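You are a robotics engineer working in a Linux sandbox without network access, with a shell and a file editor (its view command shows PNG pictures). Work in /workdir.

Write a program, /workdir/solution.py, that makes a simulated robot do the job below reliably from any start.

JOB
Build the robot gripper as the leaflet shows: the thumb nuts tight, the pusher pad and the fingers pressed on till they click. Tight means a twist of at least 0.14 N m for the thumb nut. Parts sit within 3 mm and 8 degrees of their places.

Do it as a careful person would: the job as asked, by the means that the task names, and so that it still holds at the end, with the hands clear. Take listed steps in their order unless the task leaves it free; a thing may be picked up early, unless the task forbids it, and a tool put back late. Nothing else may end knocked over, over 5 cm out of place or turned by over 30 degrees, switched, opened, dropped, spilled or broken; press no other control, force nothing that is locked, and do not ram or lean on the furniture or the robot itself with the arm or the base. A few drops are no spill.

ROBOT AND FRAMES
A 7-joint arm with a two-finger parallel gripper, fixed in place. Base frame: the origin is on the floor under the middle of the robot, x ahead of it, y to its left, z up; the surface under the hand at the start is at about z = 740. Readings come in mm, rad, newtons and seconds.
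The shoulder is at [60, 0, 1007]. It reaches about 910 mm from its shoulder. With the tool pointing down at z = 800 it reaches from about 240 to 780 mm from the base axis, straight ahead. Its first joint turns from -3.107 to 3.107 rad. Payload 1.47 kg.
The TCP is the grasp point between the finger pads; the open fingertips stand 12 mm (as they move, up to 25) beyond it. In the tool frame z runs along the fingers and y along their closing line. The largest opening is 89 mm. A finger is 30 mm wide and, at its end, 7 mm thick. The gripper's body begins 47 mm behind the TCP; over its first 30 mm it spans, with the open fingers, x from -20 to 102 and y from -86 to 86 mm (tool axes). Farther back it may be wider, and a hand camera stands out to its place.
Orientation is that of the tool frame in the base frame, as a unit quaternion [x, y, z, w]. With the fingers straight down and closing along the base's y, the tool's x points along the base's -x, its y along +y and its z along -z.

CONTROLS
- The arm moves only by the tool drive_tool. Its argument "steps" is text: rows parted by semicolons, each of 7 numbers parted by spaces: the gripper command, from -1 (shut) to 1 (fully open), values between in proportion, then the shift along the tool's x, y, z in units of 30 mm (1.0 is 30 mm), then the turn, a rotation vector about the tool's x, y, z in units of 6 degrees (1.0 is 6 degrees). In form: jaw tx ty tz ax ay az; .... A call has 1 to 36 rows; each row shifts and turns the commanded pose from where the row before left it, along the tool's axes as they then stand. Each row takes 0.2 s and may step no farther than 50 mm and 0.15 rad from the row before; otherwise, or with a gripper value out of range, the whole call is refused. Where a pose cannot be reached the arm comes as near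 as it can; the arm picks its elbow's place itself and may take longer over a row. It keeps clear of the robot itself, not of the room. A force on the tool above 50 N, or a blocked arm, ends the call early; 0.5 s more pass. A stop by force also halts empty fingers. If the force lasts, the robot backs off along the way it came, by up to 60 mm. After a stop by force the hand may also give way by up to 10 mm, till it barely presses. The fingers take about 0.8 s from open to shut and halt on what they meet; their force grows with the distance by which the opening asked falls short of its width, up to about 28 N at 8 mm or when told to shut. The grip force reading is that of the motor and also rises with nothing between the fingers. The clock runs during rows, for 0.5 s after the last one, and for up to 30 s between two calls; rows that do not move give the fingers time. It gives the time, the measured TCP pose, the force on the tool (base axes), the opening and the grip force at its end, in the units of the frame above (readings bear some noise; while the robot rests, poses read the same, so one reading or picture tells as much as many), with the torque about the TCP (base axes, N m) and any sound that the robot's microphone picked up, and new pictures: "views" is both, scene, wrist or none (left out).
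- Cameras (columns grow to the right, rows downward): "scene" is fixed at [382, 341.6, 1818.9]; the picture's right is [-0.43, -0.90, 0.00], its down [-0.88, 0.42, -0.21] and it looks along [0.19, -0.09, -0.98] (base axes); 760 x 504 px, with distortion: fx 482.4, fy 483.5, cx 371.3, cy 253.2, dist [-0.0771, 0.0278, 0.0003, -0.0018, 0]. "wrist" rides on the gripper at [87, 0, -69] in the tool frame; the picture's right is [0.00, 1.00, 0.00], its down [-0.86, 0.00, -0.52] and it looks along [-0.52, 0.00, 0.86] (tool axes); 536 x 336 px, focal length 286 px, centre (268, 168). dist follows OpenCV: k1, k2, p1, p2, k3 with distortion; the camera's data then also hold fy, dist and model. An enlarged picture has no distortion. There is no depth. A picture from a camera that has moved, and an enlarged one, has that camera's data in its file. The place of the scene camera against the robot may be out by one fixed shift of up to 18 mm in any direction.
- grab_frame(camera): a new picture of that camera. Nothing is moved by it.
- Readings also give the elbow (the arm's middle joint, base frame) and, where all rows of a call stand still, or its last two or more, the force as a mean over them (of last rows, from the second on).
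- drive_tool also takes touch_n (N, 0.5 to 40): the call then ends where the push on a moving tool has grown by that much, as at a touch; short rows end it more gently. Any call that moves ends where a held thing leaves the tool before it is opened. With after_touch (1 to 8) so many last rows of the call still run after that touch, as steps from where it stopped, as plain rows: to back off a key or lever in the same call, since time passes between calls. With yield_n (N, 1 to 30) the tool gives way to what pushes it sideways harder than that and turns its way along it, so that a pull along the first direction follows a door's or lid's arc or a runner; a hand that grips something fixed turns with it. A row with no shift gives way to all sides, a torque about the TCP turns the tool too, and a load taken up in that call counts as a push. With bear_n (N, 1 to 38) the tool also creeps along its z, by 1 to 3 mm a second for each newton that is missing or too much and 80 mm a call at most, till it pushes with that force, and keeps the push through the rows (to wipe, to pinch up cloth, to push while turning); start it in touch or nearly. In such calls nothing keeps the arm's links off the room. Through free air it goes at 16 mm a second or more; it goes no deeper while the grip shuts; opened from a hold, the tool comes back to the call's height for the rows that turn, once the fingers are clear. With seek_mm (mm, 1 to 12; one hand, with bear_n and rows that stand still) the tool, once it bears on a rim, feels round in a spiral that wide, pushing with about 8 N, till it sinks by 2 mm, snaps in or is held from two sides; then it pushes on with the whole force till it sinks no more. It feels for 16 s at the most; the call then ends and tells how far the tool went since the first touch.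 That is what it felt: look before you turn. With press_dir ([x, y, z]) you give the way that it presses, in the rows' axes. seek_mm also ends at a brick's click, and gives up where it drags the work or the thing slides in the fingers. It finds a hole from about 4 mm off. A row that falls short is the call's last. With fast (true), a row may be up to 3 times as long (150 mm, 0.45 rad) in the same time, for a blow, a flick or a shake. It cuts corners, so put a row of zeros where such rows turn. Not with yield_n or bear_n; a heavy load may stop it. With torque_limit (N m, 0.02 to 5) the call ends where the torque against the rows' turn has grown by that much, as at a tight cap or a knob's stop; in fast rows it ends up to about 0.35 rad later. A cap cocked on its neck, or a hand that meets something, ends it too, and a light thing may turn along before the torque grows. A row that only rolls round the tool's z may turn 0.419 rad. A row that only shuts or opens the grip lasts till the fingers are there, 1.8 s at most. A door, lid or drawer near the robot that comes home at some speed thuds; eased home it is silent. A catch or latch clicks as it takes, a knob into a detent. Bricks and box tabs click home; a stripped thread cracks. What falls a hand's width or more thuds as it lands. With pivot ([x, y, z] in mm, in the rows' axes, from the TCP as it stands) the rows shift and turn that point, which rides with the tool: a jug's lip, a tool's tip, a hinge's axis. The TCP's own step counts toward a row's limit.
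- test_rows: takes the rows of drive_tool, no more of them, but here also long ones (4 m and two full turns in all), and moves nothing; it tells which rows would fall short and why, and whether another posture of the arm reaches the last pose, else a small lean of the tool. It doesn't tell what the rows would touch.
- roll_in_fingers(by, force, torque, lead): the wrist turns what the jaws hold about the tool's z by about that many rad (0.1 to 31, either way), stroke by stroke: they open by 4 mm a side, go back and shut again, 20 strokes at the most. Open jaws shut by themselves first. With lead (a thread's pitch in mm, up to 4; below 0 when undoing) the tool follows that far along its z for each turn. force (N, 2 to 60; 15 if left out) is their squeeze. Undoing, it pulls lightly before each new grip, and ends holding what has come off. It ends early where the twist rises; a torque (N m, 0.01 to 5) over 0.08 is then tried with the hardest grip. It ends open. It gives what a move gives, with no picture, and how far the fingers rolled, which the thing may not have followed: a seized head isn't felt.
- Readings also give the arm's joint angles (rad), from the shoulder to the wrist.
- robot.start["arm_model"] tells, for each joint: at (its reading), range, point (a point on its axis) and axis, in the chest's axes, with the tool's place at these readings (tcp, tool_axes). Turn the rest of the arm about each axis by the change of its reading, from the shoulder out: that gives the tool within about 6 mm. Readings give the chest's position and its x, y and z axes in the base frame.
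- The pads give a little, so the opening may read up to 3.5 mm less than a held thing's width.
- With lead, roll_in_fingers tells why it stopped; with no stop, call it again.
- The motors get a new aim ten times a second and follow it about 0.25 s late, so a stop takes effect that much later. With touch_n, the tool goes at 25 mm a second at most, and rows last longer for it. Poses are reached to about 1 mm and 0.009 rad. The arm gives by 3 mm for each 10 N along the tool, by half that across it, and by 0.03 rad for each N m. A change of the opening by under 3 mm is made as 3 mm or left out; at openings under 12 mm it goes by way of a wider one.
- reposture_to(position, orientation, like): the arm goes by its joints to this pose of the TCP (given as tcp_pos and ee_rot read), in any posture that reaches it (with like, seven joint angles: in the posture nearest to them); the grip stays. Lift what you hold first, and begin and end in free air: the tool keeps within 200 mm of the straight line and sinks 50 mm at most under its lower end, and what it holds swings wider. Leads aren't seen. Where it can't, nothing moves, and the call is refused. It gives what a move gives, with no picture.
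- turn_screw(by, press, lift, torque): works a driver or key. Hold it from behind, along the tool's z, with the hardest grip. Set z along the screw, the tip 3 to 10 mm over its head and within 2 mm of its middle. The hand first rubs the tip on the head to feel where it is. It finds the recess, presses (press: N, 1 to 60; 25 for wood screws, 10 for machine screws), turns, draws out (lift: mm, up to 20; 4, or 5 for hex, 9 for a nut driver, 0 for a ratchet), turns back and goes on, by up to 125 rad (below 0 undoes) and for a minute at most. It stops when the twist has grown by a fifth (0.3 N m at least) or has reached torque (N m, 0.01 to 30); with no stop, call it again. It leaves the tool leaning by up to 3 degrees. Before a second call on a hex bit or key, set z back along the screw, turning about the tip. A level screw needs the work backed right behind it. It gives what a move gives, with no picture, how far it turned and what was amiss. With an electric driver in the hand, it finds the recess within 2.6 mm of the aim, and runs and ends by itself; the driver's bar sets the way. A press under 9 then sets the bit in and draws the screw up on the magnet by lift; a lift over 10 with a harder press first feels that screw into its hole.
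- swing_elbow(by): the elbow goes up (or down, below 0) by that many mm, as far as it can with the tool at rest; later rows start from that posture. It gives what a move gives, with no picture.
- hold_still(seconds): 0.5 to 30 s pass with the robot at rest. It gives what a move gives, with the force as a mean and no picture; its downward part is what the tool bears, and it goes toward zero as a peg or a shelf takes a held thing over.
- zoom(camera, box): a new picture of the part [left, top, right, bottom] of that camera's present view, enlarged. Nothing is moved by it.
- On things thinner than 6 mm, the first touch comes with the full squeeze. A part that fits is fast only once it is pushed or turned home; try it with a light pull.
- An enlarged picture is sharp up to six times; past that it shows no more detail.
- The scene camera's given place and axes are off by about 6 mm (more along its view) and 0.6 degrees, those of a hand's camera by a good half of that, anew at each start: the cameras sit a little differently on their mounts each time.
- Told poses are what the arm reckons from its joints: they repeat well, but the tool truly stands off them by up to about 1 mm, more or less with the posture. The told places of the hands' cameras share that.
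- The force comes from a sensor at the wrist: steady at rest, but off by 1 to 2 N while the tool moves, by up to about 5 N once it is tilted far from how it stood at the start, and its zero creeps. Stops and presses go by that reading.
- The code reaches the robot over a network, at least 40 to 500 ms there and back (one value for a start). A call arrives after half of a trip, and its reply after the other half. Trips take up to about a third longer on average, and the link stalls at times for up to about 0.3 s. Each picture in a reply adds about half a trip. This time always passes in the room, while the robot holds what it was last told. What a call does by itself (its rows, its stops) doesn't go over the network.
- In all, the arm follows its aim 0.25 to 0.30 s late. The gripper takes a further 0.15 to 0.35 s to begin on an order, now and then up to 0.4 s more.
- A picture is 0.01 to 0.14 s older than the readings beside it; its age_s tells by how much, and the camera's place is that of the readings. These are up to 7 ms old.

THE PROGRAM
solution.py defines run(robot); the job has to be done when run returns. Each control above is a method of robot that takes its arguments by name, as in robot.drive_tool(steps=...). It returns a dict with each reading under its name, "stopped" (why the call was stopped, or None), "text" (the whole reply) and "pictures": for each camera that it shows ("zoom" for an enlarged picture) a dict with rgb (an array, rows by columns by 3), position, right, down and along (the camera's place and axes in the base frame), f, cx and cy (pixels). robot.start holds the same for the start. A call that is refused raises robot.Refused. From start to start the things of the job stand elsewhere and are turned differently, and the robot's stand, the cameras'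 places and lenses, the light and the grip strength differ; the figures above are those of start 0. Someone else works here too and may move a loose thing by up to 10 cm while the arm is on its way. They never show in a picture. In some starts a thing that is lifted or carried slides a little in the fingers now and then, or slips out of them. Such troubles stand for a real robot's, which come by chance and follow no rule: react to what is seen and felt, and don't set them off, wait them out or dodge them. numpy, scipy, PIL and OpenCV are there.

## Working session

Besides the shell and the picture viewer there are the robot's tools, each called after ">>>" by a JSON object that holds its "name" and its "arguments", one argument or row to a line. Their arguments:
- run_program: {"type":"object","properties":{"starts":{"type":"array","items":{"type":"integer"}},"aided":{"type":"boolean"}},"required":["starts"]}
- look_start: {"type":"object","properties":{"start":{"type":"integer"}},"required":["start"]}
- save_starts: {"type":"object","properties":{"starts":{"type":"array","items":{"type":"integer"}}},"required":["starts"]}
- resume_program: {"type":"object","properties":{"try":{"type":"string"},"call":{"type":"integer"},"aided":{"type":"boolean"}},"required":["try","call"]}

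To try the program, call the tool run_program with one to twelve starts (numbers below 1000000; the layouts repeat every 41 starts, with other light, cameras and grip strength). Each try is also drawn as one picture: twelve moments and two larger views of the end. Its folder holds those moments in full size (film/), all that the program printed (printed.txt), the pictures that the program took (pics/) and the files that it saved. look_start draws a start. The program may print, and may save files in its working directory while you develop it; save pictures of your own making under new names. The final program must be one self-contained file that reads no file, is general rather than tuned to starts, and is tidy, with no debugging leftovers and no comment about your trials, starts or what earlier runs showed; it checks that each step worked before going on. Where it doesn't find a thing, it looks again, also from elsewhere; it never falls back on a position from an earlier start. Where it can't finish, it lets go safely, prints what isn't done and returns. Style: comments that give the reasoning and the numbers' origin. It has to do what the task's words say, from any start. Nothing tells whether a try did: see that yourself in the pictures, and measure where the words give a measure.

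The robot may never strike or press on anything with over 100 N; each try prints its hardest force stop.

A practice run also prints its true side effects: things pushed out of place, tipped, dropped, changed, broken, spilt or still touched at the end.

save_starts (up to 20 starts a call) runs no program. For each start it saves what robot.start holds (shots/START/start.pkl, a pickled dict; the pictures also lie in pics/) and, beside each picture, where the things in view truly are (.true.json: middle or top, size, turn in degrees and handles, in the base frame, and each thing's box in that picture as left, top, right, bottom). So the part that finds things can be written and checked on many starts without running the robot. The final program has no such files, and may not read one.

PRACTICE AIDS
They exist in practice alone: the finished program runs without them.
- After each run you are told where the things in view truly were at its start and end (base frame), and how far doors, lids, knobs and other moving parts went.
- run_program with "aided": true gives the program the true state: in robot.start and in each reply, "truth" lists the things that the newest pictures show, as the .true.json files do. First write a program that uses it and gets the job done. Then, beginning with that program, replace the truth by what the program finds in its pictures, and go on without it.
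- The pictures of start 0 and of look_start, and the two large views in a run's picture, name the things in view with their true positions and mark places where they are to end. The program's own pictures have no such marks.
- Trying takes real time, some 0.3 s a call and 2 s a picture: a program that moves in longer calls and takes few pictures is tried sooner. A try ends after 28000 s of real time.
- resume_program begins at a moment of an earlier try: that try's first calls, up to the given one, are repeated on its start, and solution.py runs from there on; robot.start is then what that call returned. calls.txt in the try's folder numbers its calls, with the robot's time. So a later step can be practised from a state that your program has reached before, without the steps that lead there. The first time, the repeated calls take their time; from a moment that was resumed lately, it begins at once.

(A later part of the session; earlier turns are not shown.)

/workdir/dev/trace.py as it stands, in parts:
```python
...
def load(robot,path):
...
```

```bash
cd /workdir && awk '/=== step 5/,/=== step 7/' runs/015_start4/trace.txt | cut -c1-330; awk '/=== step 9/,/=== step 12/' runs/015_start4/trace.txt | cut -c1-200;  awk '/=== step 13/,/=== step 14/' runs/015_start4/trace.txt | cut -c1-200
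```

```text
=== step 5 cover at call 101
  #102 drive 16  t=205 p=[606.9 368.1 865.3] F=[-0.1  0.3 -0.1] w=59.5  
  v028 cover sup=0.88 at=[608.08 367.42 760.58] yaw=5.5 d=[-0.03 -0.27 -0.23  0.    0.    0.04] px/mm=2.2
  #104 drive 11 {'touch_n': 6} t=209 p=[608.3 367.7 794.6] F=[0.  0.  0.4] w=59.5  
  #105 drive 1  t=211 p=[608.3 367.7 794.9] F=[-0.1  0.9  0.2] w=36.0  
  #106 drive 4  t=213 p=[607.8 367.1 823.5] F=[ 0.   0.6 -2.3] w=36.0  
  #107 drive 16  t=217 p=[478.4  70.2 897.7] F=[-0.1  0.4 -2.4] w=36.0  
  v029 cover sup=0.72 at=[477.4   70.55 863.82] yaw=58.1 d=[ 0.14  0.07  0.41 -0.02  0.06  0.03] px/mm=2.6
  v030 body sup=0.79 at=[554.64  22.63 741.11] yaw=58.1 d=[-0.14  0.23  0.18  0.    0.    0.1 ] px/mm=1.5
  #110 drive 7  t=219 p=[554.8  22.1 877.1] F=[ 0.2  0.3 -2.3] w=36.0  
  #111 drive 22 {'touch_n': 5} t=224 p=[554.4  22.5 842.6] F=[-0.1  0.4 -1.8] w=36.0 stopped in row 20: TOUCH 
  #112 drive 5 {'touch_n': 10} t=225 p=[555.2  22.6 842.7] F=[-0.7  0.1 -1.4] w=36.0 stopped in row 4: TOUCH 
  #113 drive 3 {'bear_n': 8, 'seek_mm': 3, 'press_dir': [0.002745043588055665, -0.004942676737154087, 0.9999840172134614]} t=232 p=[552.3  20.1 839.5] F=[ 0.7  0.4 -2.3] w=36.0 stopped in row 3: it sank and bears again, or is held from two sides 
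     TEXT 0.0, 1.0]] | head pan, tilt: [-0.298, 0.723] | stopped in row 3: it sank and bears again, or is held from two sides; the commanded pose is now the measured one
  #114 drive 1  t=233 p=[552.1  19.6 839.8] F=[-1.6 -1.2  1. ] w=38.1  
  #115 drive 5  t=235 p=[551.9  19.4 864.4] F=[-0.4  0.5  0.2] w=38.5  
  #116 drive 3  t=236 p=[555.5  22.5 894.2] F=[0.2 0.4 0. ] w=59.5  
  v031 cover sup=0.67 at=[552.15  21.11 804.88] yaw=57.7 d=[-2.61  1.31 -0.23  0.    0.   -0.36] px/mm=2.5
placed cover [-2.61  1.31 -0.23  0.    0.   -0.36] J [ 0.17  0.17 -0.13  2.06  0.03  0.92  0.58] real 452
=== step 6 thumb nut at call 117
  #118 drive 15  t=241 p=[ 644.7 -325.1  859.7] F=[0.  0.7 0.2] w=43.8  
  v032 thumb nut sup=0.87 at=[ 644.74 -325.63  760.4 ] yaw=-0.0 d=[-0.18 -0.1  -0.44  0.    0.    0.  ] px/mm=6.8
  #120 drive 11 {'touch_n': 6} t=245 p=[ 644.6 -325.6  789.4] F=[0.2 0.6 0. ] w=43.8  
  #121 drive 1  t=246 p=[ 644.6 -325.6  789.5] F=[0.3 0.4 0. ] w=18.5  
  #122 drive 4  t=248 p=[ 644.5 -325.9  819. ] F=[0.  0.2 0. ] w=18.5  
  #123 drive 18  t=252 p=[531.  -15.4 893.2] F=[-0.1  0.5 -0.1] w=18.5  
  v033 thumb nut sup=0.86 at=[530.18 -16.38 863.07] yaw=57.9 d=[-1.05  0.13 -0.95  0.54  1.02 -0.  ] px/mm=9.8
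  v034 body sup=0.58 at=[552.53  20.8  740.55] yaw=58.3 d=[-2.67  0.82 -0.38  0.    0.    0.19] px/mm=1.8
  v035 stud sup=1.00 at=[529.1  -17.37 804.59] yaw=58.3 d=[ 0.22 -0.13  0.04  0.    0.    0.  ] px/mm=9.3
  #127 drive 5  t=254 p=[529.6 -16.7 855.6] F=[ 0.3  0.6 -0.1] w=18.5  
  #128 drive 6 {'touch_n': 5} t=256 p=[529.2 -17.7 845.3] F=[-1.3  0.   0. ] w=18.5  
  #129 drive 1  t=257 p=[529.4 -17.4 845.6] F=[0.1 0.8 0. ] w=31.5  
  #130 drive 5  t=259 p=[529.9 -17.5 870.2] F=[-0.1  0.3  0. ] w=31.5  
  #131 drive 3  t=260 p=[528.8 -17.4 897.9] F=[-0.1  0.4  0.1] w=59.5  
  v036 thumb nut sup=0.87 at=[529.35 -17.18 818.59] yaw=58.3 d=[ 0.29 -0.11  0.    0.    0.    0.  ] px/mm=9.5
  #133 drive 11  t=263 p=[529.  -17.2 873.7] F=[-0.1  0.3  0.1] w=31.5  
  #134 drive 8 {'touch_n': 5} t=265 p=[529.7 -17.  848.4] F=[0.1 0.3 0. ] w=31.5  
  #135 roll_  {'by': 31, 'force': 15, 'torque': 0.2, 'lead': 1.0} t=328 p=[529.6 -17.2 844.7] F=[-0.4  0.1  0.1] w=30.4  
     TEXT 0]] | head pan, tilt: [-0.298, 0.723] | fingers rolled: 18.5 | strokes: 7
  #136 roll_  {'by': 31, 'force': 15, 'torque': 0.2, 'lead': 1.0} t=388 p=[529.6 -17.4 842.6] F=[-0.1  0.1  0.2] w=29.7  
     TEXT 0]] | head pan, tilt: [-0.298, 0.723] | fingers rolled: 15.708 | strokes: 6
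  #137 roll_  {'by': 31, 'force': 15, 'torque': 0.2, 'lead': 1.0} t=421 p=[529.8 -17.1 841.9] F=[-0.3  0.3 -0.3] w=28.7 the twist at the wrist rose to the torque asked for 
     TEXT 0]] | head pan, tilt: [-0.298, 0.723] | fingers rolled: 3.578 | strokes: 4 | stopped: the twist at the wrist rose to the torque asked for
  #138 drive 4  t=422 p=[529.2 -17.2 896.9] F=[ 0.   0.4 -0.4] w=28.7  
  v037 thumb nut sup=0.81 at=[529.48 -17.41 813.12] yaw=58.3 d=[ 0.16 -0.34  0.54  0.    0.    0.  ] px/mm=9.5
  #140 repos   t=423 p=[529.3 -16.7 927.5] F=[ 0.2  0.3 -0.3] w=28.7  
placed thumb nut [ 0.16 -0.34  0.54  0.    0.    0.  ] J [-0.01  0.04 -0.03  2.11  0.    0.99 -0.  ] real 838
=== step 7 thumb nut at call 140
=== step 9 pusher pad at call 186
  #187 drive 11  t=801 p=[539.4 270.8 860.1] F=[-0.1  0.5  0.1] w=49.7  
  v050 pusher pad sup=0.73 at=[540.16 269.92 760.8 ] yaw=-0.0 d=[ 0.25 -0.16 -0.1   0.    0.    0.  ] px/mm=6.0
  #189 drive 11 {'touch_n': 6} t=805 p=[539.8 269.7 790. ] F=[-0.1  0.4  0.2] w=49.7  
  #190 drive 1  t=806 p=[539.7 269.7 789.9] F=[-0.1  0.6  0.1] w=25.9  
  #191 drive 4  t=808 p=[539.5 270.9 819.4] F=[ 0.1  0.3 -0.2] w=25.9  
  #192 drive 14  t=811 p=[553.9  20.5 892.3] F=[-0.1  0.3 -0.3] w=25.9  
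  v051 pusher pad sup=0.86 at=[553.59  21.21 862.95] yaw=58.7 d=[-0.13  0.19 -0.17  0.03  0.25  0.  ] px/mm=8.3
  v052 body sup=0.52 at=[552.97  21.98 740.9 ] yaw=57.7 d=[ 0.52  0.57 -0.03  0.    0.   -0.6 ] px/mm=2.2
  v053 piston sup=0.85 at=[552.83  21.65 766.93] yaw=57.7 d=[-0.36 -0.06  0.04  0.    0.   -0.  ] px/mm=3.5
  #196 drive 5  t=813 p=[553.   21.1 872.2] F=[-0.1  0.1  0.1] w=25.9  
  #197 drive 9 {'touch_n': 5} t=816 p=[553.5  21.2 860.2] F=[-0.8 -0.2  3.5] w=25.9  
  #198 drive 10 {'touch_n': 30} t=818 p=[554.2  21.8 858.4] F=[-6.1 -0.1 16. ] w=25.9  
  #199 drive 3  t=820 p=[554.2  21.7 858.5] F=[-5.   0.6 14.3] w=25.9  
  #200 drive 1  t=822 p=[554.1  21.6 858.9] F=[-0.2  0.5 -0.1] w=37.4  
  #201 drive 5  t=823 p=[553.   21.  875.9] F=[0.2 0.2 0.3] w=37.4  
  #202 drive 4  t=825 p=[552.6  21.1 914. ] F=[ 0.   0.  -0.1] w=59.5  
  #203 drive 6  t=827 p=[553.1  21.9 891.2] F=[0.  0.4 0. ] w=0.0  
  #204 drive 24 {'touch_n': 32} t=832 p=[553.7  22.3 869.4] F=[-9.9  1.1 23. ] w=0.0  ['heard: snap']
  #205 drive 4  t=834 p=[552.2  21.6 898.1] F=[0. 0. 0.] w=0.0  
  v054 pusher pad sup=0.77 at=[552.88  21.79 829.92] yaw=57.7 d=[ 0.15  0.03 -0.02  0.    0.   -0.  ] px/mm=8.0
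placed pusher pad [ 0.15  0.03 -0.02  0.    0.   -0.  ] J [-0.06  0.15  0.1   2.06 -0.02  0.93 -0.95] real 1745
=== step 10 finger at call 206
  #207 drive 26  t=848 p=[ 488.8 -289.9  859. ] F=[-0.3  0.  -0.1] w=39.9  
  v055 finger sup=0.88 at=[ 488.89 -290.03  760.85] yaw=-103.0 d=[ 0.04  0.31 -0.06  0.    0.    0.22] px/mm=4.3
  v056 finger sup=0.51 at=[ 488.97 -290.07  760.91] yaw=76.7 d=[-0.06 -0.39  0.    0.    0.   -0.1 ] px/mm=4.3
  #209 drive 10 {'touch_n': 6} t=852 p=[ 488.9 -290.1  788.4] F=[ 0.1  0.4 -0.1] w=39.9  
  #210 drive 1  t=854 p=[ 488.9 -290.1  788.5] F=[-0.1  0.5  0.2] w=16.1  
  #211 drive 5  t=855 p=[ 489.4 -290.2  819.4] F=[-0.1  0.1 -0.4] w=16.1  
  #212 drive 28  t=861 p=[574.2  56.7 897.5] F=[ 0.   0.3 -0.1] w=16.1  
  v057 finger sup=0.80 at=[574.06  56.16 869.94] yaw=56.5 d=[-0.38 -0.1  -0.08 -0.09 -0.81 -1.16] px/mm=4.9
  v058 body sup=0.56 at=[552.78  21.7  740.93] yaw=57.6 d=[-0.34  0.01  0.    0.    0.   -0.05] px/mm=2.5
  v059 jaw sup=0.78 at=[572.03  51.86 788.93] yaw=57.9 d=[-0.12 -0.11 -0.    0.    0.    0.27] px/mm=4.5
  #216 drive 6  t=864 p=[575.5  56.6 858. ] F=[-0.1  0.4 -0.2] w=16.1  
  #217 drive 8 {'touch_n': 5} t=866 p=[575.3  57.  847.8] F=[-0.6  0.   3.5] w=16.1  
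  #218 drive 10 {'touch_n': 30} t=869 p=[575.8  57.1 847.5] F=[-6.3  0.1 16.8] w=16.1  
  #219 drive 3  t=870 p=[575.8  57.  847.3] F=[-5.5  0.2 15.4] w=16.1  
  #220 drive 1  t=872 p=[575.5  56.9 847.6] F=[ 0.1  0.  -0.1] w=27.6  
  #221 drive 5  t=874 p=[574.7  56.9 863.2] F=[0.  0.2 0. ] w=27.6  
  #222 drive 4  t=875 p=[575.4  56.5 902.1] F=[0.1 0.4 0. ] w=59.5  
  #223 drive 6  t=877 p=[571.   50.8 900.2] F=[-0.1  0.4  0. ] w=0.0  
  #224 drive 24 {'touch_n': 32} t=882 p=[572.3  50.5 879.6] F=[-8.8 -1.1 21.7] w=0.0  ['heard: snap']
  #225 drive 4  t=884 p=[569.8  50.5 907.6] F=[ 0.2  0.7 -0.3] w=0.0  
  v060 finger sup=0.86 at=[575.24  56.92 820.1 ] yaw=58.7 d=[ 0.99 -0.03  1.17  0.    0.    0.8 ] px/mm=5.3
placed finger [ 0.99 -0.03  1.17  0.    0.    0.8 ] J [-0.03  0.21  0.13  1.97 -0.03  0.98 -0.92] real 1881
=== step 11 finger at call 226
  #227 drive 13  t=888 p=[ 508.2 -207.5  858.7] F=[0.  0.4 0.1] w=39.9  
  v061 finger sup=0.82 at=[ 508.07 -207.13  761.16] yaw=-103.1 d=[-0.02  0.23  0.25  0.    0.    0.09] px/mm=4.3
  v062 finger sup=0.51 at=[ 508.07 -207.18  760.96] yaw=76.9 d=[-0.02 -0.24  0.05  0.    0.    0.12] px/mm=4.3
  #229 drive 10 {'touch_n': 6} t=892 p=[ 507.9 -207.9  790.5] F=[-0.3  0.   0. ] w=39.9  
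  #230 drive 1  t=893 p=[ 508.  -207.5  789.6] F=[ 0.   0.  -0.1] w=16.1  
  #231 drive 4  t=894 p=[ 508.  -206.8  820.4] F=[ 0.1  0.2 -0.5] w=16.1  
  #232 drive 17  t=899 p=[511.7  23.2 908.5] F=[-0.1  0.3 -0.6] w=16.1  
  v063 finger sup=0.55 at=[512.84  23.1  879.02] yaw=179.3 d=[-0.74  0.28 -1.17  0.12 -1.89  1.41] px/mm=4.9
  v064 body sup=0.59 at=[553.22  21.75 740.84] yaw=58.1 d=[ 0.28 -0.34 -0.09  0.    0.    0.45] px/mm=1.9
  v065 jaw sup=0.75 at=[517.32  22.58 788.8 ] yaw=178.2 d=[ 0.01  0.38 -0.03  0.    0.    0.1 ] px/mm=4.5
  #236 drive 6  t=901 p=[509.9  22.5 860.2] F=[0.2 0.4 0. ] w=16.1  
  #237 drive 8 {'touch_n': 5} t=903 p=[510.9  23.1 851.5] F=[0.1 0.2 0.6] w=16.1 stopped in row 7: TOUCH 
  #238 drive 4 {'touch_n': 10} t=904 p=[511.   23.1 851.2] F=[-2.3 -0.4  8.9] w=16.1  
  #239 drive 11 {'touch_n': 30} t=907 p=[511.8  23.  847.3] F=[-3.3 -1.3 17.4] w=16.1  ['heard: snap']
  #240 drive 3  t=909 p=[511.8  23.  847.3] F=[-2.2 -1.6 15.4] w=16.1  
  #241 drive 1  t=910 p=[511.5  23.  847.3] F=[-0.1  0.2 -0.1] w=27.6  
  #242 drive 5  t=912 p=[509.3  23.3 863.2] F=[ 0.2  0.7 -0.2] w=27.6  
  #243 drive 4  t=913 p=[509.5  23.6 903.7] F=[ 0.2  0.3 -0.5] w=59.5  
  v066 finger sup=0.74 at=[512.38  22.91 819.81] yaw=176.8 d=[-0.06 -0.18  1.    0.    0.   -1.39] px/mm=5.3
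placed finger [-0.06 -0.18  1.    0.    0.   -1.39] J [-0.07 -0.    0.12  2.25 -0.    0.87  0.11] real 1963
=== step 12 finger at call 244
=== step 13 sleeve at call 264
  #265 drive 11  t=956 p=[ 585.3 -224.7  866.6] F=[ 0.   0.4 -0.4] w=41.6  
  v073 sleeve sup=0.96 at=[ 585.88 -225.11  761.01] yaw=-0.0 d=[ 0.41 -0.61  0.11  0.    0.    0.  ] px/mm=6.5
  #267 drive 10 {'touch_n': 6} t=960 p=[ 585.7 -224.6  796.7] F=[ 0.3  0.5 -0.2] w=41.6  
  #268 drive 1  t=962 p=[ 586.1 -225.9  797.3] F=[ 0.1  0.4 -0.3] w=17.5  
  #269 drive 4  t=963 p=[ 585.8 -224.7  827.4] F=[ 0.1  0.6 -0.6] w=17.5  
  #270 drive 17  t=968 p=[571.6  49.9 917.7] F=[ 0.1  0.5 -0.4] w=17.5  
  v074 sleeve sup=0.85 at=[571.37  49.83 881.48] yaw=58.1 d=[-0.12 -0.66  0.01 -0.06  0.1   0.  ] px/mm=9.0
  v075 body sup=0.62 at=[553.43  21.78 741.2 ] yaw=57.8 d=[ 0.52  0.19  0.27  0.    0.   -0.27] px/mm=2.4
  v076 finger sup=0.88 at=[575.14  56.41 819.2 ] yaw=58.9 d=[-0.03  0.08  0.    0.    0.    1.05] px/mm=5.4
  #274 drive 5  t=970 p=[571.9  50.4 896.8] F=[ 0.4  0.6 -0.2] w=17.5  
  #275 drive 16 {'touch_n': 22} t=974 p=[572.2  50.4 871.4] F=[-2.1  0.2  5.2] w=17.5  
  #276 drive 1  t=975 p=[572.1  50.4 871.4] F=[ 0.   0.3 -0.1] w=29.7  
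  #277 drive 5  t=977 p=[572.1  50.5 893.3] F=[ 0.2  0.5 -0.3] w=29.7  
  #278 drive 3  t=978 p=[571.7  51.1 926.3] F=[ 0.1  0.7 -0.2] w=59.5  
  v077 sleeve sup=0.98 at=[571.96  50.45 835.39] yaw=58.9 d=[ 0.25 -0.36  0.09  0.    0.   -0.  ] px/mm=9.0
placed sleeve [ 0.25 -0.36  0.09  0.    0.   -0.  ] J [-0.12  0.19  0.24  1.93 -0.06  1.03 -0.88] real 2093
=== step 14 sleeve at call 279
```

```bash
cd /workdir && ls pics shots start0 start0/pics | head -60; cat runs/015_start4/printed.txt | head; tail -5 runs/015_start4/calls.txt | cut -c1-200
```

```text
pics:
011_zoom.png
012_zoom.png
016_zoom.png
a.png
b.png
m0.png
m1.png
m2.png

shots:
0
1
10
11
12
13
14
15
16
17
18
19
2
3
4
5
6
7
8
9

start0:
pics

start0/pics:
000_scene.json
000_scene.png
000_wrist.json
000_wrist.png
305 1026.7 s drive_tool
306 1028.3 s drive_tool
307 1029.9 s drive_tool
308 1031.2 s drive_tool
309 1031.2 s zoom
```

```bash
cd /workdir && python3 -c "
from PIL import Image
import glob
for f in sorted(glob.glob('pics/*.png')): print(f, Image.open(f).size)
"; cat mont.py; python3 -c "
import json,glob
for s in range(20):
    j=json.load(open(glob.glob(f'/workdir/shots/{s}/pics/*scene*.true.json')[0]))
    L=j if isinstance(j,list) else j.get('things',j)
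    print(s,[(t['name'][:14],[round(v) for v in t['centre'][:2]]) for t in L if 'body' in t['name'] or 'leaflet' in t['name'] or 'board' in t['name'] or 'tray' in t['name'] or 'cover' in t['name'] or 'spring' in t['name']], len(L))
"
```

```text
pics/011_zoom.png (536, 336)
pics/012_zoom.png (536, 336)
pics/016_zoom.png (536, 336)
pics/a.png (1344, 1344)
pics/b.png (1500, 470)
pics/m0.png (1520, 1008)
pics/m1.png (1520, 1008)
pics/m2.png (1520, 1008)
import sys
from PIL import Image
def mont(files,out,cols=2,scale=1.0):
    ims=[Image.open(f).convert('RGB') for f in files]
    W=int(max(i.size[0] for i in ims)*scale);H=int(max(i.size[1] for i in ims)*scale)
    rows=(len(ims)+cols-1)//cols
    m=Image.new('RGB',(W*cols,H*rows))
    for k,i in enumerate(ims):
        m.paste(i.resize((int(i.size[0]*scale),int(i.size[1]*scale)),Image.LANCZOS),((k%cols)*W,(k//cols)*H))
    m.save(out)
if __name__=='__main__':
    mont(sys.argv[4:],sys.argv[1],int(sys.argv[2]),float(sys.argv[3]))
0 [('gripper body', [655, 87]), ('red spring', [754, 341]), ('gripper cover', [695, 478])] 16
1 [('gripper body', [566, 81]), ('red spring', [634, 348]), ('gripper cover', [577, 485])] 16
2 [('gripper body', [594, 172]), ('red spring', [648, 326]), ('gripper cover', [627, 474])] 16
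3 [('gripper body', [487, 59]), ('red spring', [647, 324]), ('gripper cover', [557, 442])] 16
4 [('gripper body', [555, 23]), ('red spring', [671, 233]), ('gripper cover', [608, 368])] 16
5 [('gripper body', [570, -70]), ('red spring', [723, 164]), ('gripper cover', [650, 293])] 16
6 [('gripper body', [636, 10]), ('red spring', [691, 201]), ('gripper cover', [676, 349])] 16
7 [('gripper body', [511, -30]), ('red spring', [670, 187]), ('gripper cover', [645, 333])] 16
8 [('gripper body', [602, 82]), ('red spring', [743, 307]), ('gripper cover', [679, 441])] 16
9 [('gripper body', [575, 136]), ('red spring', [633, 334]), ('gripper cover', [561, 464])] 16
10 [('gripper body', [551, 18]), ('red spring', [683, 228]), ('gripper cover', [639, 370])] 16
11 [('gripper body', [483, -10]), ('red spring', [628, 236]), ('gripper cover', [558, 367])] 16
12 [('gripper body', [574, -13]), ('red spring', [755, 211]), ('gripper cover', [680, 340])] 16
13 [('gripper body', [517, 59]), ('red spring', [614, 240]), ('gripper cover', [588, 387])] 16
14 [('gripper body', [639, -13]), ('red spring', [677, 198]), ('gripper cover', [626, 337])] 16
15 [('gripper body', [450, 64]), ('red spring', [531, 258]), ('gripper cover', [526, 406])] 16
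16 [('gripper body', [596, 1]), ('red spring', [741, 214]), ('gripper cover', [666, 342])] 16
17 [('gripper body', [500, 63]), ('red spring', [653, 310]), ('gripper cover', [570, 433])] 16
18 [('gripper body', [475, 21]), ('red spring', [616, 185]), ('gripper cover', [550, 319])] 16
19 [('gripper body', [509, 92]), ('red spring', [685, 325]), ('gripper cover', [620, 459])] 16
```

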